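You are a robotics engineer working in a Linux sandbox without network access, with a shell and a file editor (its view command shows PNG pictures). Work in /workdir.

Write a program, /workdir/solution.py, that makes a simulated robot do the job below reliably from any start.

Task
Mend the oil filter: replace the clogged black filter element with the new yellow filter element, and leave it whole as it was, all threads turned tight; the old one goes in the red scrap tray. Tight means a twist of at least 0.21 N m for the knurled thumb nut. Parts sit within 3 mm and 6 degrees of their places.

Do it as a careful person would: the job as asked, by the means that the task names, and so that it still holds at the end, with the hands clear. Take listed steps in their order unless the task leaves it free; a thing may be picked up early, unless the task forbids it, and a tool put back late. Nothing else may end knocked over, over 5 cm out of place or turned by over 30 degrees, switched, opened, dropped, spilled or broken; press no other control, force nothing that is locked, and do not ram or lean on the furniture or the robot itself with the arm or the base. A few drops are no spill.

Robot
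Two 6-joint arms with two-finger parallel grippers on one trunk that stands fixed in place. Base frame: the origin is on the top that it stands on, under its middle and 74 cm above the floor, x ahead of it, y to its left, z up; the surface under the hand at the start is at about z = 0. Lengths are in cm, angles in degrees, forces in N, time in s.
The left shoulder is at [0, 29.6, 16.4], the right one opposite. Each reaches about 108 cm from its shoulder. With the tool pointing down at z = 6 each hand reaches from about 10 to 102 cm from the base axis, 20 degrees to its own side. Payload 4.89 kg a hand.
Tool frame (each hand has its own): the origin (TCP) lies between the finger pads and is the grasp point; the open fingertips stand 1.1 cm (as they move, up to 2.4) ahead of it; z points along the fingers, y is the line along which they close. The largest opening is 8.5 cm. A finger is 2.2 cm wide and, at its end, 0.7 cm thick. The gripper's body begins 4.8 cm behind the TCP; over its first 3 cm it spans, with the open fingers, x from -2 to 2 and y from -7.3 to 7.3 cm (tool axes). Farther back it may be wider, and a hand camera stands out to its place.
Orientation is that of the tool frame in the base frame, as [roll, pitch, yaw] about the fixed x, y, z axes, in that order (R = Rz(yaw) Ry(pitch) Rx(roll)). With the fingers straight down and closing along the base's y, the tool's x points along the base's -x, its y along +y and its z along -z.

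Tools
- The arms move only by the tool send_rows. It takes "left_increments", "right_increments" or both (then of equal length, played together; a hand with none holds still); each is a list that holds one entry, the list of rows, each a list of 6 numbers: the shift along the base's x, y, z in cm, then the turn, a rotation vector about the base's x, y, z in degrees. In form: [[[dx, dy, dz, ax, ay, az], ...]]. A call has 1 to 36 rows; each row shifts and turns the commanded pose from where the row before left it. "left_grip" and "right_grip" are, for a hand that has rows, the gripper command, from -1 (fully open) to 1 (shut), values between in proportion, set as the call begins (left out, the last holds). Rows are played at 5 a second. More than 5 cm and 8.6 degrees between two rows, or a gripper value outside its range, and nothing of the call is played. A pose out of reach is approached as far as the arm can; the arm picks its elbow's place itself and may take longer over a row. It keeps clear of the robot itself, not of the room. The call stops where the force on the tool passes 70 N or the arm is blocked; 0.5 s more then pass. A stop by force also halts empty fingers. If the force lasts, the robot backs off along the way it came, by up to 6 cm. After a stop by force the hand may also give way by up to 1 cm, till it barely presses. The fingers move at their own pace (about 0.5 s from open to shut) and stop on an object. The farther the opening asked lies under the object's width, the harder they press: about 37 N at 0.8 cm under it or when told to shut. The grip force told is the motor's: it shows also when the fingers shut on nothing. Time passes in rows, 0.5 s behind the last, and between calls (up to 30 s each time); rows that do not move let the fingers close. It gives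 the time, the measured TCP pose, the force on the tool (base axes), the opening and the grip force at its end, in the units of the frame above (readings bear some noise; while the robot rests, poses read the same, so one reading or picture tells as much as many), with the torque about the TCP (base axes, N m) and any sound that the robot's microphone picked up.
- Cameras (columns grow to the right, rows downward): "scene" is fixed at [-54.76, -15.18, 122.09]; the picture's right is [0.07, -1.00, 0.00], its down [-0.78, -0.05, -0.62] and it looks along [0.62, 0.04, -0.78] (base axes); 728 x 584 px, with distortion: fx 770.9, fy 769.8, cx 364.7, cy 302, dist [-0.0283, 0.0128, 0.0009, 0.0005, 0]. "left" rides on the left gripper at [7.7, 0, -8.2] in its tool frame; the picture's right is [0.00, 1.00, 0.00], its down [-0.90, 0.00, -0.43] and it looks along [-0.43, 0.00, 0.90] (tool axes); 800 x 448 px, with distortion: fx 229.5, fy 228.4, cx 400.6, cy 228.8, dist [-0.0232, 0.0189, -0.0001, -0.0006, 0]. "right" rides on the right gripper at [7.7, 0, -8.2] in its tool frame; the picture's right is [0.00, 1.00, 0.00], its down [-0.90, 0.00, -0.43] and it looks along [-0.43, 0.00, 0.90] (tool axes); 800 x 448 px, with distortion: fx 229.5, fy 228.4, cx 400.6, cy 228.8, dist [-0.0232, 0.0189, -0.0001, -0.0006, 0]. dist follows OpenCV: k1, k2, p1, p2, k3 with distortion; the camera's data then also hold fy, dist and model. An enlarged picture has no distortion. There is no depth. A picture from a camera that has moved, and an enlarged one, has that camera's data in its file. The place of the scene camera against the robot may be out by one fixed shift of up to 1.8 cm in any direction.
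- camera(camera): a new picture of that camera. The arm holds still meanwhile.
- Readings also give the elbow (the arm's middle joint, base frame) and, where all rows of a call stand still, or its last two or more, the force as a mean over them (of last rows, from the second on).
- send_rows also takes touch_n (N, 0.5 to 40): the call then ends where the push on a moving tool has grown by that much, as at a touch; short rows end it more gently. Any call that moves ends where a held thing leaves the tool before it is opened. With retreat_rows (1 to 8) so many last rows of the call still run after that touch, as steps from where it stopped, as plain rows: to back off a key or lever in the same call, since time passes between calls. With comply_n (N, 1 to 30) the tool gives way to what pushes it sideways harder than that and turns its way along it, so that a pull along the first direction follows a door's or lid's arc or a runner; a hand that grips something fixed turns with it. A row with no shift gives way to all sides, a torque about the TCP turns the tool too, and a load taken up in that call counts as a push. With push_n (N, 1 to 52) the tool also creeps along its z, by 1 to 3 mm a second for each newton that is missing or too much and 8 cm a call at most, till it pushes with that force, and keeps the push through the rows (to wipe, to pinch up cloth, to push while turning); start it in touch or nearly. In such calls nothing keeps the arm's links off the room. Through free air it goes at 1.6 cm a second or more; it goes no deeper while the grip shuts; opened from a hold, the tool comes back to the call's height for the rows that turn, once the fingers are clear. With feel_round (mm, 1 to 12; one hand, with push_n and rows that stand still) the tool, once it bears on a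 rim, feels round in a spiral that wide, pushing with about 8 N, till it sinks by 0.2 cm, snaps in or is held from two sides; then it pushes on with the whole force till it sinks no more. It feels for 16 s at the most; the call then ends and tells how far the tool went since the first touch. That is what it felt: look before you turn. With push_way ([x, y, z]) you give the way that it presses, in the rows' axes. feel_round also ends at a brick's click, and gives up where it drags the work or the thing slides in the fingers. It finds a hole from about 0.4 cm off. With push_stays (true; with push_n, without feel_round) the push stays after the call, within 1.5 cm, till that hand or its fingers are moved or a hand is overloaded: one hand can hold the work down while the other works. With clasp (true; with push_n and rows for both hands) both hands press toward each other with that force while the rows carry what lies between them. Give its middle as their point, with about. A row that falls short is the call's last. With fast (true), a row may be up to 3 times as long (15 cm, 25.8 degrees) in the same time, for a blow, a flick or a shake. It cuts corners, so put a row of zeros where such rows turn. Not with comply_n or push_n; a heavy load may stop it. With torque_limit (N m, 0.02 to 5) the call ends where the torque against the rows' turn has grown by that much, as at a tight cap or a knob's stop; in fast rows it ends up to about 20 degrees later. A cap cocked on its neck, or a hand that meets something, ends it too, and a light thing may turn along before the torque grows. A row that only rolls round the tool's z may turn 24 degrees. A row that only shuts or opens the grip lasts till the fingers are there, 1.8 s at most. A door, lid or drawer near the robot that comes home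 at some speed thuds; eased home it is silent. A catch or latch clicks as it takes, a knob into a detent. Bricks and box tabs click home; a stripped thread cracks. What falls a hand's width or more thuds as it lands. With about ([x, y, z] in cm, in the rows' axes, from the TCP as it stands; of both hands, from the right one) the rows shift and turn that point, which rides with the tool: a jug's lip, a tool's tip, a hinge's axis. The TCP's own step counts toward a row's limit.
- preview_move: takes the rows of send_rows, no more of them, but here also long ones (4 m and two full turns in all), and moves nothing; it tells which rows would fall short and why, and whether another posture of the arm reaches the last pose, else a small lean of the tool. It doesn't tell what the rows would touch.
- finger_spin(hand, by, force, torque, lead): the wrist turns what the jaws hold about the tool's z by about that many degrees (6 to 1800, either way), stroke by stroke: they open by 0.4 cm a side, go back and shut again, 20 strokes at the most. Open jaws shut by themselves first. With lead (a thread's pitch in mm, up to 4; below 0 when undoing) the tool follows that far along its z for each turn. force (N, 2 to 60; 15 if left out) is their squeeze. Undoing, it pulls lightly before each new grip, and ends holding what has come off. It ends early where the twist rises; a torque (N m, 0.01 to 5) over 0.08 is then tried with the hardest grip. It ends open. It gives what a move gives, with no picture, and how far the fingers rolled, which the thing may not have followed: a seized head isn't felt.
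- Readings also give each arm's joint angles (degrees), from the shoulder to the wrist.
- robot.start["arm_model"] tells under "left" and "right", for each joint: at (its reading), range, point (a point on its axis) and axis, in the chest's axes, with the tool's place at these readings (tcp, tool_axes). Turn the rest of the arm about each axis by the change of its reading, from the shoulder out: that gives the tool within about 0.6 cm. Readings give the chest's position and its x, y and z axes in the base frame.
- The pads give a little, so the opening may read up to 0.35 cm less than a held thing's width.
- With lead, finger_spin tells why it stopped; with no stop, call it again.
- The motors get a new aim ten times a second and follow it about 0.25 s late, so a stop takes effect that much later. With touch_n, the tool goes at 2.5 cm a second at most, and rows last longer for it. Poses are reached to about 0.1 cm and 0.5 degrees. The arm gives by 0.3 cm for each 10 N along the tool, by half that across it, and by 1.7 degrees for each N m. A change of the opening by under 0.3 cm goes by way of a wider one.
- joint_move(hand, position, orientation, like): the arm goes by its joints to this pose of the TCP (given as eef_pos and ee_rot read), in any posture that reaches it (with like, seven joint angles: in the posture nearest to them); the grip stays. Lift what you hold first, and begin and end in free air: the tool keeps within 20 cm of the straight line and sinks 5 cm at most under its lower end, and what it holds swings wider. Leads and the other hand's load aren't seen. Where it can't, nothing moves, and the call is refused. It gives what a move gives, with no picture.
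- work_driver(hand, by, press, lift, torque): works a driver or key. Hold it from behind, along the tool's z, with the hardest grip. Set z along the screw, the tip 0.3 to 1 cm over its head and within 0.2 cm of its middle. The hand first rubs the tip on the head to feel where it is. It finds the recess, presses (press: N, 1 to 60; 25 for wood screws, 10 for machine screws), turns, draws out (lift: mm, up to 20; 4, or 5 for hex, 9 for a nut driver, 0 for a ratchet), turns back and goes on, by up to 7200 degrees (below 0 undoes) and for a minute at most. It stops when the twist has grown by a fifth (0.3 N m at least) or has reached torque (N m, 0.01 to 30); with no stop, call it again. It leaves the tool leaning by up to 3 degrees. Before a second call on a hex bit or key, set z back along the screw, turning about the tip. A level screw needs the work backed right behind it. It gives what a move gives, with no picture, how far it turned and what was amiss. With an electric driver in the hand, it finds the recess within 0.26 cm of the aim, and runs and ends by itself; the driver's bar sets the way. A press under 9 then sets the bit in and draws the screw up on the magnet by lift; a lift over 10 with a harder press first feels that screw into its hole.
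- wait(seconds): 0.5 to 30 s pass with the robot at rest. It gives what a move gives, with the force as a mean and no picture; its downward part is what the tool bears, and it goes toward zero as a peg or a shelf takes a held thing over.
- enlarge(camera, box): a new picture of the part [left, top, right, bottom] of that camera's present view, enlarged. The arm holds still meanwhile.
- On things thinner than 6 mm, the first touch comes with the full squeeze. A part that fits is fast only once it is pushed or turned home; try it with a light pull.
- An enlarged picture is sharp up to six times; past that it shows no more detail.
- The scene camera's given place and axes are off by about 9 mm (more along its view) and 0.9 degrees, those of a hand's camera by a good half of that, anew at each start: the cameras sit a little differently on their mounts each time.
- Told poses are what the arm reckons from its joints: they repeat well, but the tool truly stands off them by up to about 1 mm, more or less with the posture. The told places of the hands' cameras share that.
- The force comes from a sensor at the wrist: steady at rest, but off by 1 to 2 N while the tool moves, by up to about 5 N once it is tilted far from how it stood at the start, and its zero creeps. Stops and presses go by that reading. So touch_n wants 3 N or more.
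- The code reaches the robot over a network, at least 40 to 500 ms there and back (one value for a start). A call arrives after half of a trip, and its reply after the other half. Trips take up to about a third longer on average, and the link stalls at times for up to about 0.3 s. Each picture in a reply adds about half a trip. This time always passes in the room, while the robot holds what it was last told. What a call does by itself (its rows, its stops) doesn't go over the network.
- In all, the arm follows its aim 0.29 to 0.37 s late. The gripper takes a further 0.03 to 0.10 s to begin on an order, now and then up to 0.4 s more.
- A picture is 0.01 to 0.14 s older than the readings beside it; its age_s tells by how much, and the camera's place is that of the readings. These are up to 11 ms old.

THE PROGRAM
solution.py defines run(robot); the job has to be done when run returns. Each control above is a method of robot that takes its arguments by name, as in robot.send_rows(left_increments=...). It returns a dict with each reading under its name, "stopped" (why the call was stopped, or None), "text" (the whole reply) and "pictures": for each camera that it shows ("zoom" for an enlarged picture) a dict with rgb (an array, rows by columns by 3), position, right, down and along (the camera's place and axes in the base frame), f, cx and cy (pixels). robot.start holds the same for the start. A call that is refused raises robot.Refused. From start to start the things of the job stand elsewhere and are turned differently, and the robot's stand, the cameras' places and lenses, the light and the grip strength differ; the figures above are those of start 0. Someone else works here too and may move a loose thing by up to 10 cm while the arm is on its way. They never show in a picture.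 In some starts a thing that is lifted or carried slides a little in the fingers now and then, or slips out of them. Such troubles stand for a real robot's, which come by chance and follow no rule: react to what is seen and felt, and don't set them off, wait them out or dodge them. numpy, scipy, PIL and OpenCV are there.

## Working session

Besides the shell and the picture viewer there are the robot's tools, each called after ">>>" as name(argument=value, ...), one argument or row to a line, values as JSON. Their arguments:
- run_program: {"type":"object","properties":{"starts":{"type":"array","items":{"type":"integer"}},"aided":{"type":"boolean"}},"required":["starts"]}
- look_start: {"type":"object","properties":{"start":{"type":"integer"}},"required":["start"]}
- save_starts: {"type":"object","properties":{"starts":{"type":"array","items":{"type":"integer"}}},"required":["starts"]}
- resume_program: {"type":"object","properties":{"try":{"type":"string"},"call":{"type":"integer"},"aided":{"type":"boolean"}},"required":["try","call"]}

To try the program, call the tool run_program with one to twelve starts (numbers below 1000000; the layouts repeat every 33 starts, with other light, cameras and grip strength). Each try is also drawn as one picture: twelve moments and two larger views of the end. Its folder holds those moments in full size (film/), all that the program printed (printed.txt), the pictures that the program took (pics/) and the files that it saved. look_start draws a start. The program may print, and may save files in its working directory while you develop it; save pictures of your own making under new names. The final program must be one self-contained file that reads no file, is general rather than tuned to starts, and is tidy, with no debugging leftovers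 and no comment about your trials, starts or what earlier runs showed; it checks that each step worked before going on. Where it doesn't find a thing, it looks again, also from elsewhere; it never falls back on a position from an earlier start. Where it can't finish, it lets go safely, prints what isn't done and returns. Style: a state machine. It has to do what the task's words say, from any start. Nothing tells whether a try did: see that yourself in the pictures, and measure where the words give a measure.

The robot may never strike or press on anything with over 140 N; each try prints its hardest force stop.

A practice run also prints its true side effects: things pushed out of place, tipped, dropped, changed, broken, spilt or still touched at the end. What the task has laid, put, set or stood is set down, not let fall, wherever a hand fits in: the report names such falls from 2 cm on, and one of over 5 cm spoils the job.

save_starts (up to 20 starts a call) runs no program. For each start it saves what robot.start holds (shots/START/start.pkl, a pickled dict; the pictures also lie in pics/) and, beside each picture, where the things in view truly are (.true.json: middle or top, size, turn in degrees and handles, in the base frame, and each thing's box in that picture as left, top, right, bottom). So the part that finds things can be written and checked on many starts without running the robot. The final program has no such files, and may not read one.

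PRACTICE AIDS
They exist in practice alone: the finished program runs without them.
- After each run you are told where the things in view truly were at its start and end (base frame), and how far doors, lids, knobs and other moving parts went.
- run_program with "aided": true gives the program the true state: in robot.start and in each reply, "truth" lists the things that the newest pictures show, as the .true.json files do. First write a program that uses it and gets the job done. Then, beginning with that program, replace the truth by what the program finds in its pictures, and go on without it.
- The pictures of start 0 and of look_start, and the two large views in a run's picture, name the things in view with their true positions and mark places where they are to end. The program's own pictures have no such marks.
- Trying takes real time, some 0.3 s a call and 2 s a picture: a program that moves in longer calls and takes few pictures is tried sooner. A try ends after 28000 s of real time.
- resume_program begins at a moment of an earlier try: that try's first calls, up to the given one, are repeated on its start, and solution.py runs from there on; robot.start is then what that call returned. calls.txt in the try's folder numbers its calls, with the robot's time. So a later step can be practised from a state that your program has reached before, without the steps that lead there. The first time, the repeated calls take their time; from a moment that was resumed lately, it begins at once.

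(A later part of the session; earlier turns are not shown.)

```bash
cd /workdir; wc -l src/*; cat dev/build.sh; cat dev/tr.sh; cat dev/ed.py; ls dev runs | head -120
```

```text
  176 src/10_body.py
  166 src/20_hand.py
  319 src/30_see.py
  237 src/40_bench.py
  191 src/50_eyes.py
  368 src/60_work.py
  149 src/70_job.py
 1606 total
#!/bin/sh
cd /workdir; cat src/[1-7]0_*.py > solution.py; [ "$1" = dev ] && cat dev/spy.py >> solution.py; python3 -c "import ast;ast.parse(open('/workdir/solution.py').read())"; wc -l solution.py
#!/bin/sh
# tr.sh run from to : trace between call numbers
awk -v a=$2 -v b=$3 '$1>=a && $1<=b' /workdir/runs/$1/detail.txt | grep -v "is_bare True" | cut -c1-${4:-190} | sed 's/  */ /g; s/\[ /[/g; s/ 0\. 0\. 0\. \]/]/'
def sub(f,a,b,n=1):
    f='/workdir/src/'+f; s=open(f).read(); assert s.count(a)>=1,(f,a); assert n==0 or s.count(a)==n,(f,a,s.count(a)); open(f,'w').write(s.replace(a,b))
def span(f,a,b,new):
    f='/workdir/src/'+f; s=open(f).read(); i=s.index(a); j=s.index(b,i) if b else len(s); open(f,'w').write(s[:i]+new+s[j:])
dev:
a.png
aided1.py
b.png
build.sh
colours.py
data.py
drop_all.json
ed.py
eval1.py
eval2.py
eval3.py
eval_map.py
lib0.py
m0.png
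m12.png
m18.png
m24.png
m30.png
m6.png
mont.py
mounts.pkl
off.py
probe.py
profile1.py
spy.py
survey1.py
t1.py
t_reach.py
tr.sh
tri.py

runs:
003_start1
004_start1
005_start1
006_start1
007_start1
008_start1
009_start1
010_start17
010_start2
011_start17
012_start17
012_start2
012_start23
012_start6
013_start11
013_start12
013_start14
013_start19
013_start2
013_start30
013_start6
013_start9
014_start100
014_start101
014_start102
014_start103
014_start104
014_start105
014_start106
014_start107
014_start108
014_start109
014_start110
014_start99
015_start111
015_start112
015_start113
015_start116
015_start119
015_start120
015_start122
015_start124
015_start125
015_start127
016_start133
016_start134
017_start134
018_start134
019_start133
019_start134
020_start133
020_start134
021_start134
022_start133
022_start134
022_start17
022_start23
```

```bash
cd /workdir; cat src/00* 2>/dev/null; cat src/10_body.py src/20_hand.py
```

```text
"""Replace the element of the oil filter.

The right hand undoes the thumb nut, lifts the housing, scraps the old element,
fits the new one and closes the filter again.  The left hand fetches whatever
lies too near the right arm's base.  Lengths are in cm, angles in degrees.
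A pose is [x, y, z, yaw, pitch, roll]; with all angles zero the fingers point
down and close along y, and the hand's camera stands out toward -x.
"""
from collections import Counter, namedtuple

import cv2
import numpy as np
from scipy import ndimage
from scipy.optimize import least_squares
from scipy.spatial.distance import cdist
from scipy.spatial.transform import Rotation

UP = np.array([0.0, 0.0, 1.0])
HAND_DOWN = np.diag([-1.0, 1.0, -1.0])

# The robot.
SHOULDER_Z, UPPER_ARM, FOREARM, WRIST, TOOL = 16.4, 42.5, 39.2, 10.0, 24.2
UPPER_OFFSET, FORE_OFFSET, WRIST_OFFSET = 13.8, 0.7, 13.4
WRIST_RANGE = 168.0
ARM_MARGIN = 2.4
FULL_OPEN = 8.5
FINGER_TIP, FINGER_HALF = 2.4, 1.1


class Trouble(Exception):
    """A step did not work out; the job looks again and goes on from there."""


def unit(v):
    return v / np.linalg.norm(v, axis=-1, keepdims=True)


def wrap(angle):
    return (angle + 180.0) % 360.0 - 180.0


def pose(xy, z, yaw, pitch=0.0, roll=0.0):
    return np.array([xy[0], xy[1], z, yaw, pitch, roll], float)


def raised(p, dz):
    return p + np.array([0, 0, dz, 0, 0, 0])


def axes_of(p):
    """The tool's axes (as columns) at one pose or many."""
    return Rotation.from_euler("ZYX", np.asarray(p)[..., 3:], degrees=True).as_matrix() @ HAND_DOWN


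def turn_of(p):
    """The turn that takes a thing from upright to pose p."""
    return axes_of(p) @ HAND_DOWN


def angles_of(axes):
    return Rotation.from_matrix(axes @ HAND_DOWN).as_euler("ZYX", degrees=True)


def between(a, b, step=2.0, turn=8.0):
    """Poses from a (left out) to b, no farther apart than step and turn."""
    count = max(1, np.linalg.norm(b[:3] - a[:3]) / step, np.linalg.norm(b[3:] - a[3:]) / turn)
    return np.linspace(a, b, int(np.ceil(count)) + 1)[1:]


def apart(a, b):
    """How far two places are from each other, seen from above."""
    return np.linalg.norm(np.asarray(a)[..., :2] - np.asarray(b)[..., :2], axis=-1)


def chain(a, b, radius, count):
    """Balls (x, y, z, radius) in a row from a to b."""
    centres = np.moveaxis(np.linspace(np.asarray(a, float), np.asarray(b, float), count), 0, -2)
    return np.concatenate([centres, np.full(centres.shape[:-1] + (1,), radius)], -1)


def gap(balls, others):
    """Least distance between each set of balls (n, m, 4) and the balls others (k, 4)."""
    if not len(others):
        return np.full(len(balls), np.inf)
    flat = balls.reshape(-1, 4)
    nearest = (cdist(flat[:, :3], others[:, :3]) - others[:, 3]).min(1) - flat[:, 3]
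    return nearest.reshape(len(balls), -1).min(1)


MAST = np.vstack([chain([-1.2, 0, 11.6], [-15, 0, 75], 2.3, 28),
                  chain([-9, -1.4, 11], [4.2, -1.4, 11], 1.5, 8),
                  chain([-9, 1.4, 11], [4.2, 1.4, 11], 1.5, 8),
                  chain([0, 0, 1], [-1, 0, 6], 5.0, 3),
                  chain([-14, -2.5, 84], [-14, 2.5, 84], 7.0, 3)])


def gripper_balls(opening):
    """The gripper and its camera as balls in the tool frame."""
    half = opening / 2
    balls = [chain([0, -half - 1.1, -6.3], [0, half + 1.1, -6.3], 2.0, 6),
             chain([0, 0, -10.5], [0, 0, -TOOL - 2], 4.0, 7),
             chain([8.0, 0, -9.0], [5.0, 0, -12.0], 2.2, 3)]
    for side in (-1, 1):
        balls.append(chain([0, side * (half + 0.3), 1.2], [0, side * (half + 0.8), -3.6], 1.2, 4))
    return np.vstack(balls)


class Linkage:
    """Where the links of one arm lie for given poses of its tool."""

    def __init__(self, base, side):
        self.base = np.array([base[0], base[1], SHOULDER_Z])
        self.side = side

    def facing(self, p):
        """The direction in which the arm faces for the pose or poses p."""
        wrist = p[..., :3] - TOOL * axes_of(p)[..., 2] - self.base
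        sine = WRIST_OFFSET / np.maximum(np.hypot(wrist[..., 0], wrist[..., 1]), WRIST_OFFSET)
        bearing = wrap(np.degrees(np.arctan2(wrist[..., 1], wrist[..., 0])) - 60 * self.side) + 60 * self.side
        return bearing - self.side * np.degrees(np.arcsin(sine))

    def unwound(self, p):
        """The same pose, with the yaw that the wrist's joint can reach."""
        p = np.array(p, float)
        facing = self.facing(p)
        p[..., 3] = facing + wrap(p[..., 3] - facing)
        return p

    def rest_pose(self, facing):
        """Folded up high over its own base, above the way of the other arm."""
        ahead = np.array([np.cos(np.radians(facing)), np.sin(np.radians(facing)), 0])
        return pose(self.base + 25 * ahead + self.side * WRIST_OFFSET * np.cross(UP, ahead), 64, facing)

    def balls(self, poses, opening):
        """Balls of the inner links, the forearm and the hand, and which poses are in reach."""
        axes = axes_of(poses)
        facing = self.facing(poses)
        ahead = np.stack([np.cos(np.radians(facing)), np.sin(np.radians(facing)), 0 * facing], -1)
        inward = self.side * np.cross(UP, ahead)
        wrist = poses[:, :3] - TOOL * axes[:, :, 2]
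        link = unit(np.cross(axes[:, :, 2], self.side * inward))
        knee = wrist - WRIST * link
        out, high = ((knee - self.base) * ahead).sum(1), knee[:, 2] - SHOULDER_Z
        span = np.hypot(out, high)
        cosine = (UPPER_ARM ** 2 + span ** 2 - FOREARM ** 2) / (2 * UPPER_ARM * span)
        lean = np.arctan2(out, high) - np.arccos(np.clip(cosine, -1, 1))
        elbow = self.base + UPPER_ARM * (np.sin(lean)[:, None] * ahead + np.cos(lean)[:, None] * UP)
        base = np.broadcast_to(self.base, elbow.shape)
        fore_end = knee - (WRIST_OFFSET - FORE_OFFSET) * inward
        inner = np.concatenate([
            chain(base - 17 * UP, base - 15 * UP, 7.7, 2), chain(base - 10 * UP, base + UP, 6.2, 4),
            chain(base, base + (UPPER_OFFSET + 1) * inward, 6.6, 6),
            chain(base + UPPER_OFFSET * inward, elbow + UPPER_OFFSET * inward, 5.2, 13)], 1)
        middle = np.concatenate([chain(elbow + (UPPER_OFFSET + 1) * inward, elbow, 6.6, 5),
                                 chain(elbow, fore_end, 4.5, 13)], 1)
        grip = gripper_balls(opening)
        grip = np.concatenate([poses[:, None, :3] + np.einsum("nij,mj->nmi", axes, grip[:, :3]),
                               np.broadcast_to(grip[:, 3:], (len(poses), len(grip), 1))], 2)
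        hand = np.concatenate([chain(fore_end - 2 * inward, knee, 4.4, 5),
                               chain(knee - 2 * link, wrist, 4.4, 5), grip], 1)
        reach = ((span > 17) & (span < UPPER_ARM + FOREARM - 2) & (((wrist - self.base) * ahead).sum(1) > 8)
                 & (np.abs(poses[:, 3] - facing) < WRIST_RANGE))
        return inner, middle, hand, reach

    def as_obstacle(self, p):
        """The whole arm at pose p, with the margin that the other arm keeps from it."""
        return np.concatenate(self.balls(p[None], FULL_OPEN)[:3], 1)[0] + [0, 0, 0, ARM_MARGIN]

    def clearance(self, poses, opening, obstacles):
        """For each pose, how far the arm keeps from the obstacles, the table and itself."""
        inner, middle, hand, reach = self.balls(np.atleast_2d(poses), opening)
        own = (np.linalg.norm(hand[:, :, None, :3] - inner[:, None, :, :3], axis=3)
               - hand[:, :, None, 3] - inner[:, None, :, 3]).min((1, 2))
        moving = np.concatenate([inner[:, 6:], middle, hand], 1)
        table = (moving[:, :-8, 2] - moving[:, :-8, 3]).min(1) + 1.0
        return np.where(reach, np.min([own, table, gap(moving, obstacles)], 0), -10.0)


class Hand:
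    """One arm: its moves, its readings and its camera.

    load is the part that it carries, and grasp the part's pose as seen from the hand.
    """

    def __init__(self, robot, name):
        self.robot, self.name = robot, name
        base = np.add(robot.start["arm_model"][name]["point"][0], robot.start["chest position"])
        self.links = Linkage(base, 1 if name == "right" else -1)
        self.reading = robot.start
        self.aim = self.measured()
        self.opening = FULL_OPEN
        self.resting = None
        self.mount = np.zeros(6)
        self.white = np.ones(3)
        self.load = None
        self.grasp = None

    def read(self, what):
        return np.array(self.reading[f"{self.name}_{what}"], float)

    def measured(self):
        axes = Rotation.from_euler("xyz", self.read("ee_rot"), degrees=True).as_matrix()
        return self.links.unwound(np.r_[self.read("eef_pos"), angles_of(axes)])

    def balls(self):
        return self.links.as_obstacle(self.aim)

    def play(self, poses, opening=None, pause=0, still=0, **options):
        """Go through the poses; returns why the arm stopped short, or None.

        pause and still are rows at rest before and after the move.
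        """
        poses = [self.aim] * pause + list(poses)
        poses = np.array([self.aim] + poses + poses[-1:] * still)
        if opening is not None:
            options[f"{self.name}_grip"] = 1 - 2 * opening / FULL_OPEN
            self.opening = opening or self.opening
        axes = axes_of(poses)
        turns = Rotation.from_matrix(axes[1:] @ axes[:-1].transpose(0, 2, 1)).as_rotvec(degrees=True)
        rows = np.hstack([np.diff(poses[:, :3], axis=0), turns]).round(6)
        for part in np.array_split(np.arange(len(rows)), -(-len(rows) // 36)):
            self.reading = self.robot.send_rows(**{f"{self.name}_increments": [rows[part].tolist()]}, **options)
            options.pop(f"{self.name}_grip", None)
            stopped = self.reading["stopped"]
            self.aim = poses[part[-1] + 1]
            if stopped or np.abs(self.measured() - self.aim)[:3].max() > 1.0:
                self.aim = self.measured()
                return stopped or "fell short"
        return None

    def follow(self, poses, **options):
        """Go through poses that have to be reached."""
        stopped = self.play(poses, **options)
        if stopped:
            raise Trouble(f"the {self.name} arm stopped: {stopped}")

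    def move(self, goal):
        self.follow(between(self.aim, goal, 3.0))

    def settle(self, goal, within=0.04):
        """Move to goal and trim off what the joints' friction leaves over."""
        self.move(goal)
        for _ in range(3):
            error = goal - self.measured()
            if (np.abs(error) < (within, within, 0.15, 2.0, 0.35, 0.35)).all():
                break
            self.move(self.aim + 0.9 * error)
        self.aim = goal

    def feel(self, dz, force=4.0, step=0.5):
        """Move up or down till something is felt; returns whether it was."""
        return self.play(between(self.aim, raised(self.aim, dz), step), touch_n=force) is not None

    def open(self, opening):
        self.play([self.aim], opening=min(opening, FULL_OPEN))
        self.load = None

    def shut(self):
        self.play([self.aim], opening=0)
        self.opening = float(self.read("grip_width"))
        return self.opening

    def rest(self):
        """Stand still for a moment and take fresh readings."""
        self.reading = self.robot.wait(seconds=0.5)

    def rise_to(self, z):
        self.move(np.r_[self.aim[:2], z, self.aim[3:]])

    def route(self, goal, obstacles):
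        """A clear way to goal: straight if possible, else by one point in between."""
        start = self.aim

        def way(*points):
            legs = zip((start,) + points, points + (goal,))
            return np.vstack([between(a, b, 3.0) for a, b in legs])

        ends = self.links.clearance(np.array([start, goal]), self.opening, obstacles).min()
        enough = min(2.0, ends - 0.3)
        ways = [way()]
        spots = [(x, y) for x in range(14, 45, 6) for y in range(-36, 31, 6)]
        spots.sort(key=lambda xy: np.linalg.norm(xy - start[:2]) + np.linalg.norm(xy - goal[:2]))
        for xy in spots:
            middle = np.r_[xy, (start[2:] + goal[2:]) / 2]
            ways += [way(middle), way(np.r_[middle[:3], start[3:]], np.r_[middle[:3], goal[3:]])]
        best, best_clearance = None, min(0.0, enough)
        for poses in ways:
            clearance = self.links.clearance(poses, self.opening, obstacles).min()
            if clearance > best_clearance:
                best, best_clearance = poses, clearance
            if clearance >= enough:
                break
        if best is None:
            raise Trouble(f"no clear way for the {self.name} arm")
        return best

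    def note_grasp(self, p):
        """Note that the load is at pose p just now."""
        now = self.measured()
        axis = turn_of(p)[:, 2] @ turn_of(now)
        self.grasp = np.r_[(p[:3] - now[:3]) @ turn_of(now), np.degrees(np.arctan2(axis[0], axis[2]))]

    def load_pose(self):
        now = self.measured()
        return np.r_[now[:3] + turn_of(now) @ self.grasp[:3], now[3], now[4] + self.grasp[3], now[5]]

    def pose_for(self, p):
        """The hand's pose that brings its load to pose p."""
        goal = pose(p, p[2], p[3], wrap(p[4] - self.grasp[3]))
        goal[:3] -= turn_of(goal) @ self.grasp[:3]
        return goal

    def view(self):
        view = View(self.robot.camera(camera=self.name)["pictures"][self.name], self.mount, self.white)
        now, half = self.measured(), self.opening / 2 + 1.2
        fingers = np.array([[x, side * y, z] for side in (-1, 1)
                            for x, y, z in ((1.2, half, FINGER_TIP), (2, 7.5, -4.8), (-20, 7.5, -4.8))])
        view.hide(now[:3] + fingers @ axes_of(now).T)
        if self.load:
            view.hide(np.vstack(self.load.shape.points(self.load_pose())))
        return view

    def close_view(self, shape, p):
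        """An enlarged picture of a thing that is at about pose p."""
        whole = self.whole_view()
        pixels = whole.project(np.vstack(shape.points(p)))
        least = np.array([40, 36])
        half = np.maximum(np.ptp(pixels, axis=0) / 2 + 1.3 / whole.pixel_size(p), least)
        middle = np.clip((pixels.min(0) + pixels.max(0)) / 2, least, whole.size - least)
        box = np.clip(np.r_[middle - half, middle + half], 0, np.tile(whole.size, 2))
        reply = self.robot.enlarge(camera=self.name, box=[int(v) for v in box])
        return View(reply["pictures"]["zoom"], self.mount, self.white)

    def whole_view(self):
        """The geometry of the camera's present view, without a picture."""
        start, picture = self.robot.start, dict(self.robot.start["pictures"][self.name])
        then = Rotation.from_euler("xyz", start[f"{self.name}_ee_rot"], degrees=True).as_matrix()
        now = self.measured()
        turn = axes_of(now) @ then.T
        picture["position"] = now[:3] + turn @ (picture["position"] - np.array(start[f"{self.name}_eef_pos"]))
        picture.update({axis: turn @ picture[axis] for axis in ("right", "down", "along")})
        return View(picture, self.mount, self.white)
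```

```bash
cd /workdir; cat src/30_see.py
```

```text
class View:
    """A picture with its camera.

    mount corrects the camera's told shift and turn, and white is its colour cast.
    """

    def __init__(self, picture, mount, white):
        self.picture, self.white = picture, white
        self.size = np.array(picture["rgb"].shape[1::-1])
        told = np.array([picture["right"], picture["down"], picture["along"]], float)
        self.axes = Rotation.from_rotvec(mount[3:], degrees=True).as_matrix() @ told
        self.position = picture["position"] + mount[:3] @ told
        self.focal = np.array([picture["f"], picture.get("fy", picture["f"])])
        self.centre = np.array([picture["cx"], picture["cy"]])
        self.dist = np.array(picture.get("dist", np.zeros(5)), float)
        self.hidden = np.zeros(self.size[::-1], np.uint8)
        self.found = {}

    def hide(self, points):
        """Note that these points, and all between them, block the view."""
        cv2.fillConvexPoly(self.hidden, cv2.convexHull(np.round(self.project(points)).astype(np.int32)), 1)

    def project(self, points):
        local = (np.asarray(points, float) - self.position) @ self.axes.T
        flat = np.clip(local[..., :2] / np.maximum(local[..., 2:], 0.1), -4, 4)
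        x, y = flat[..., 0], flat[..., 1]
        k1, k2, p1, p2, k3 = self.dist
        r2 = x * x + y * y
        radial = 1 + r2 * (k1 + r2 * (k2 + r2 * k3))
        bent = np.stack([x * radial + 2 * p1 * x * y + p2 * (r2 + 2 * x * x),
                         y * radial + 2 * p2 * x * y + p1 * (r2 + 2 * y * y)], -1)
        return bent * self.focal + self.centre

    def rays(self, pixels):
        flat = (np.asarray(pixels, float).reshape(-1, 1, 2) - self.centre) / self.focal
        flat = cv2.undistortPoints(flat, np.eye(3), self.dist).reshape(-1, 2)
        return unit(np.c_[flat, np.ones(len(flat))] @ self.axes)

    def on_level(self, pixels, z):
        """The points at height z that show at these pixels."""
        rays = self.rays(pixels)
        return self.position + rays * ((z - self.position[2]) / np.minimum(rays[:, 2], -0.05))[:, None]

    def pixel_size(self, point):
        """How many cm a pixel spans at this point."""
        return max((point[:3] - self.position) @ self.axes[2], 1.0) / self.focal[0]

    def shades(self):
        """The picture, smoothed and without its colour cast."""
        if "shades" not in self.found:
            blur = np.clip(self.focal[0] / 500, 0.5, 1.5)
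            smooth = cv2.GaussianBlur(self.picture["rgb"].astype(np.float32), (0, 0), blur)
            self.found["shades"] = smooth / self.white.astype(np.float32)
        return self.found["shades"]

    def blobs(self, colour):
        """The contours of all patches of this colour."""
        if colour not in self.found:
            top = self.shades().max(2) + 6
            red, green, blue = np.moveaxis(self.shades(), 2, 0) / top
            mask = {"yellow": (green - blue > 0.2) & (red - green < 0.36) & (red - green > -0.1),
                    "blue": (blue - red > 0.3) & (blue - green > 0.19),
                    "red": (red - green > 0.24) & (green - blue < 0.16),
                    "black": (top < 0.5 * np.percentile(top, 85)) & (np.abs(red - blue - 0.12) < 0.16)}[colour]
            contours = cv2.findContours(mask.astype(np.uint8), cv2.RETR_EXTERNAL, cv2.CHAIN_APPROX_NONE)[0]
            self.found[colour] = [c[:, 0] for c in contours if len(c) >= 12]
        return self.found[colour]

    def is_bare(self, xy, radius):
        """Whether the table shows neither colours nor edges round this place."""
        disc = np.zeros_like(self.hidden)
        rim = self.project(turned((radius, 0)) + (*xy[:2], 0))
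        cv2.fillConvexPoly(disc, np.round(rim).astype(np.int32), 1)
        shown = disc > cv2.dilate(self.hidden, np.ones((7, 7), np.uint8))
        shades = cv2.GaussianBlur(self.shades(), (0, 0), 1)
        top = shades.max(2) + 6
        marked = (np.ptp(shades, axis=2) > 0.22 * top) | (np.hypot(*np.gradient(top)) > 0.07 * top)
        return marked[shown].sum() <= 0.015 * shown.sum()


def colour_cast(picture):
    """The colour that the grey table has in the picture's upper middle."""
    height, width = picture["rgb"].shape[:2]
    pixels = picture["rgb"][:height // 2, width // 4:-width // 4].reshape(-1, 3) + 1.0
    pixels = pixels[pixels.max(1) < 250]
    pixels = pixels[pixels.sum(1) >= np.median(pixels.sum(1))]
    return np.median(pixels / pixels.mean(1, keepdims=True), 0)


def turned(*profile):
    """Points on the rings (radius, height) of a round piece."""
    angles = np.linspace(0, 2 * np.pi, 48, endpoint=False)
    return np.vstack([np.c_[r * np.cos(angles), r * np.sin(angles), np.full(48, z)] for r, z in profile])


def outward(sides):
    """The outward normals of an outline's sides."""
    return sides[:, ::-1] * (1, -1) / (np.linalg.norm(sides, axis=1, keepdims=True) + 1e-9)


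def outside(outline, pixels):
    """How far the pixels lie outside a convex outline."""
    normals = outward(np.roll(outline, -1, 0) - outline)
    return (pixels @ normals.T - (outline * normals).sum(1)).max(1)


def freedom(p, spread):
    """Steps by which pose p may well be off; spread gives them along its own axes, 0 for none."""
    steps = np.diag(np.array(spread, float))[np.array(spread) > 0]
    steps[:, :3] = Rotation.from_euler("z", p[3], degrees=True).apply(steps[:, :3])
    return steps


def soften(errors, scale):
    """Errors weighed so that those far beyond scale hardly count."""
    return np.sign(errors) * np.sqrt(np.log1p((errors / scale) ** 2))


class Shape:
    """How a thing looks: its colour, and convex pieces given as points about its middle."""

    def __init__(self, colour, *pieces):
        self.colour, self.pieces = colour, pieces

    def points(self, p):
        turn = turn_of(p)
        return [p[:3] + piece @ turn.T for piece in self.pieces]

    def outlines(self, view, p):
        pieces = [view.project(piece) for piece in self.points(p)]
        return [piece[cv2.convexHull(piece.astype(np.float32), returnPoints=False)[:, 0]] for piece in pieces]

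    def distance(self, view, p, pixels):
        """How far (cm) the pixels lie outside the nearest outline that the thing has at pose p."""
        distances = np.array([outside(outline, pixels) for outline in self.outlines(view, p)])
        return distances[np.abs(distances).argmin(0), np.arange(len(pixels))] * view.pixel_size(p)

    def adjust(self, view, p, free, rim, scale):
        """The pose near p, reached by steps of free, whose outline runs along the rim's pixels."""
        if len(rim) < 10:
            return p
        scale = max(scale, 0.6 * view.pixel_size(p))

        def errors(steps):
            return np.r_[soften(self.distance(view, p + (steps - 9) @ free, rim), scale), steps - 9]

        steps = least_squares(errors, np.full(len(free), 9.0), diff_step=2e-4, xtol=1e-4, ftol=1e-4, max_nfev=15).x
        return p + (steps - 9) @ free

    def rough_fit(self, view, p, spread, reach=1.5):
        """The pose near p whose outline runs round the thing's colour."""
        pixels = np.vstack([np.zeros((0, 2))] + view.blobs(self.colour))
        pixels = pixels[((pixels > 1) & (pixels < view.size - 2)).all(1)]
        for within in (reach, reach / 2, reach / 4):
            rim = pixels[np.abs(self.distance(view, p, pixels)) < max(within, 2 * view.pixel_size(p))]
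            p = self.adjust(view, p, freedom(p, spread), rim[::1 + len(rim) // 150], within / 3)
        return p

    def crossings(self, view, p, within):
        """Short lines of pixels across the outline at pose p, and how sharply the picture changes on them."""
        reach = np.ceil(max(within / view.pixel_size(p), 3.0))
        outlines, lines = self.outlines(view, p), []
        order = np.argsort([np.linalg.norm(piece.mean(0) - view.position) for piece in self.points(p)])
        for rank, piece in enumerate(order):
            closed = np.vstack([outlines[piece], outlines[piece][:1]])
            length = np.r_[0, np.cumsum(np.linalg.norm(np.diff(closed, axis=0), axis=1))]
            marks = np.arange(0, length[-1], max(0.16 / view.pixel_size(p), 1.0))
            rim = np.stack([np.interp(marks, length, closed[:, axis]) for axis in (0, 1)], 1)
            normals = outward(np.roll(rim, -1, 0) - np.roll(rim, 1, 0))
            shown = np.ones(len(rim), bool)
            for nearer in order[:rank]:
                shown &= outside(outlines[nearer], rim) * view.pixel_size(p) > -0.06
            lines.append(rim[shown, None] + np.arange(-reach, reach + 1)[:, None] * normals[shown, None])
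        lines = np.vstack(lines)
        shades = cv2.remap(view.shades(), lines.astype(np.float32), None, cv2.INTER_LINEAR,
                           borderMode=cv2.BORDER_REPLICATE)
        change = np.linalg.norm(np.gradient(shades, axis=1), axis=2) / (1.3 + 0.015 * shades.max(2))
        return lines, np.where(change == ndimage.maximum_filter1d(change, 3, 1), change, 0)

    def sharp_rim(self, view, p, within):
        """The edge pixels close to the outline at pose p, and the share of the outline that has one."""
        lines, change = self.crossings(view, p, within)
        best = (change * np.hanning(change.shape[1])).argmax(1)
        rows = np.arange(len(lines))
        sharp = (change[rows, best] > 1) & (best > 0)
        return lines[rows, best][sharp], sharp.mean()

    def fine_fit(self, view, p, spread):
        """The pose near p whose outline runs along the most edges of the picture."""
        free = freedom(p, spread)
        draws = np.random.default_rng(0).normal(size=(4000, len(free)))
        for width, blur in ((1.0, 0.07), (0.5, 0.05), (0.2, 0.03)):
            lines, change = self.crossings(view, p, 1.2 * width)
            pixel, middle = view.pixel_size(p), change.shape[1] // 2
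            merit = ndimage.maximum_filter1d(change ** 2 / (4 + change ** 2), int(2 * blur / pixel) | 1, 1)
            merit = ndimage.gaussian_filter1d(merit, blur / pixel, 1)
            merit[:, [0, -1]] = 0
            rim = lines[:, middle]
            shifts = np.array([self.distance(view, p, rim) - self.distance(view, p + 0.01 * step, rim)
                               for step in free]) / (0.01 * pixel)
            columns = np.clip(np.round(width * draws @ shifts).astype(int) + middle, 0, 2 * middle)
            scores = merit[np.arange(len(rim)), columns].mean(1) - 0.004 * ((width * draws) ** 2).sum(1)
            p = p + width * draws[scores.argmax()] @ free
        for _ in range(2):
            p = self.adjust(view, p, free / 3, self.sharp_rim(view, p, 0.12)[0], 0.04)
        return p

    def support(self, view, p):
        """The share of the outline at pose p along which the picture shows an edge."""
        return self.sharp_rim(view, p, 0.08)[1]

    def likeness(self, view, p):
        """1 where the colour fills the outline at pose p and nothing round it, 0 where it doesn't show."""
        inside, colour = np.zeros((2,) + view.hidden.shape, np.uint8)
        area = 1.0
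        for outline in self.outlines(view, p):
            cv2.fillConvexPoly(inside, np.round(outline * 16).astype(np.int32), 1, shift=4)
            area = max(area, cv2.contourArea(outline.astype(np.float32)))
        cv2.drawContours(colour, view.blobs(self.colour), -1, 1, cv2.FILLED)
        band = min(2 * int(np.sqrt(area) / 8) + 3, 61)
        around = cv2.dilate(inside, np.ones((band, band), np.uint8)) - inside > view.hidden
        inside = inside > view.hidden
        return colour[inside].sum() / max(inside.sum(), area / 2) - colour[around].sum() / max(around.sum(), 1)

    def sightings(self, views, rests, turn=0):
        """Poses at which the thing seems to show in the views, the likeliest first, each with its score.

        rests are the ways in which it may lie, as (height of its middle, yaw, pitch); turn is the yaw's spread.
        """
        found = []
        for view in views:
            for blob in view.blobs(self.colour):
                for z, yaw, pitch in rests:
                    p = pose(view.on_level((blob.min(0) + blob.max(0)) / 2, z)[0], z, yaw, pitch)
                    area = max(cv2.contourArea(o.astype(np.float32)) for o in self.outlines(view, p))
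                    if np.hypot(*p[:2]) > 75 or not 0.3 < cv2.contourArea(blob) / area < 1.8:
                        continue
                    p = self.rough_fit(view, p, (2, 2, 0, turn, 0, 0))
                    scores = sorted(self.likeness(other, p) for other in views)
                    found.append((np.mean(scores[len(views) // 2:]), p))
        return sorted(found, key=lambda sighting: -sighting[0])


SHOULDER = [(1.92 + np.cos(angle), 1.96 + np.sin(angle)) for angle in np.radians([0, 15, 30, 45, 60, 90])]
NUT_SHAPE = Shape("yellow", turned((1.56, -0.33), (1.56, 0.85)), turned((1.56, 0.85)),
                  turned((1.12, -0.85), (1.12, -0.33)))
HOUSING_SHAPE = Shape("blue", turned((2.92, -3.78), *SHOULDER), turned((1.25, 2.85), (1.25, 3.9)),
                      turned((1.25, 3.86)))
ELEMENT_PIECES = turned((2.14, -2.9), (2.15, 2.9)), turned((2.19, 2.74), (2.19, 2.9))
TRAY_SHAPE = Shape("red", np.array([[x, y, z] for x in (-6.5, 6.5) for y in (-7.5, 7.5) for z in (-1.4, 1.4)]))


def calibrate(shape, views, p, sway):
    """The camera's mount, and the place of a thing that stood still near pose p in all these views.

    sway tells how far the thing may be from p sideways.
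    """
    loose = np.array([1, 1, 1, 0, 0, 0])
    fits = [shape.fine_fit(view, shape.rough_fit(view, p, loose), 0.3 * loose) for view in views]
    rims = [shape.sharp_rim(view, fit, 0.12)[0] for view, fit in zip(views, fits)]
    spread = np.array([0.5, 0.5, 0.5, 0.6, 0.6, 0.6, sway, sway])

    def outcome(change):
        mount, shift = np.split(change * spread, [6])
        return mount, p + np.r_[shift, 0, 0, 0, 0], [View(view.picture, mount, view.white) for view in views]

    def errors(change, scale):
        _, place, corrected = outcome(change - 9)
        return np.concatenate([0.25 * soften(shape.distance(view, place, rim), scale)
                               for view, rim in zip(corrected, rims)] + [change - 9])

    change = np.full(8, 9.0)
    for scale in (0.5, 0.15, 0.04):
        change = least_squares(errors, change, args=(scale,), diff_step=1e-4, ftol=1e-5, max_nfev=20).x
    mount, place, corrected = outcome(change - 9)
    return mount, place, np.median([shape.support(view, place) for view in corrected])


def marks_in_space(first, second):
    """Where the marks lie that show in two views taken side by side."""
    greys = [cv2.cvtColor(view.picture["rgb"], cv2.COLOR_RGB2GRAY) for view in (first, second)]
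    corners = cv2.goodFeaturesToTrack(cv2.GaussianBlur(greys[0], (0, 0), 1), 900, 0.004, 5)
    if corners is None:
        return np.zeros((0, 3))
    there = cv2.calcOpticalFlowPyrLK(*greys, corners, None, winSize=(13, 13), maxLevel=4)[0]
    back = cv2.calcOpticalFlowPyrLK(*greys[::-1], there, None, winSize=(13, 13), maxLevel=4)[0]
    rays, others = first.rays(corners), second.rays(there)
    normals = np.cross(rays, others)
    depths = (np.cross(second.position - first.position, others) * normals).sum(1) / ((normals ** 2).sum(1) + 1e-9)
    points = first.position + depths[:, None] * rays
    miss = np.linalg.norm(second.project(points) - there[:, 0], axis=1)
    return points[(np.linalg.norm(back - corners, axis=2)[:, 0] < 0.5) & (miss < 1.5) & (depths > 10) & (depths < 80)]


def sheet_through(marks):
    """Balls that fill the upright sheet in which most of the marks lie, down to the table."""
    if len(marks) < 60:
        return np.zeros((0, 4))
    a, b, c = marks[np.random.default_rng(0).integers(len(marks), size=(3, 400))]
    normals = unit(np.cross(b - a, c - a) + 1e-6 * UP)
    inside = (np.abs(normals @ marks.T - (normals * a).sum(1)[:, None]) < 0.7) & (np.abs(normals[:, 2:]) < 0.85)
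    marks = marks[inside[inside.sum(1).argmax()]]
    if len(marks) < 50:
        return np.zeros((0, 4))
    middle = marks.mean(0)
    normal = np.linalg.svd(marks - middle, full_matrices=False)[2][2]
    normal *= -np.sign(normal[:2] @ middle[:2])
    across = unit(np.cross(UP, normal))
    upward = np.cross(normal, across)
    offsets = np.sort((marks - middle) @ across)
    offsets = max(np.split(offsets, np.flatnonzero(np.diff(offsets) > 6) + 1), key=len)
    left, right = np.percentile(offsets, [1, 99]) + (-1, 1)
    bottom, top = -middle[2] / upward[2], np.percentile((marks - middle) @ upward, 99.5) + 2.5
    centres = [middle + u * across + v * upward - 0.8 * normal
               for u in np.linspace(left, right, int((right - left) / 2.8) + 2)
               for v in np.linspace(bottom, top, int((top - bottom) / 2.8) + 2)]
    return np.c_[centres, np.full(len(centres), 2.2)]
```

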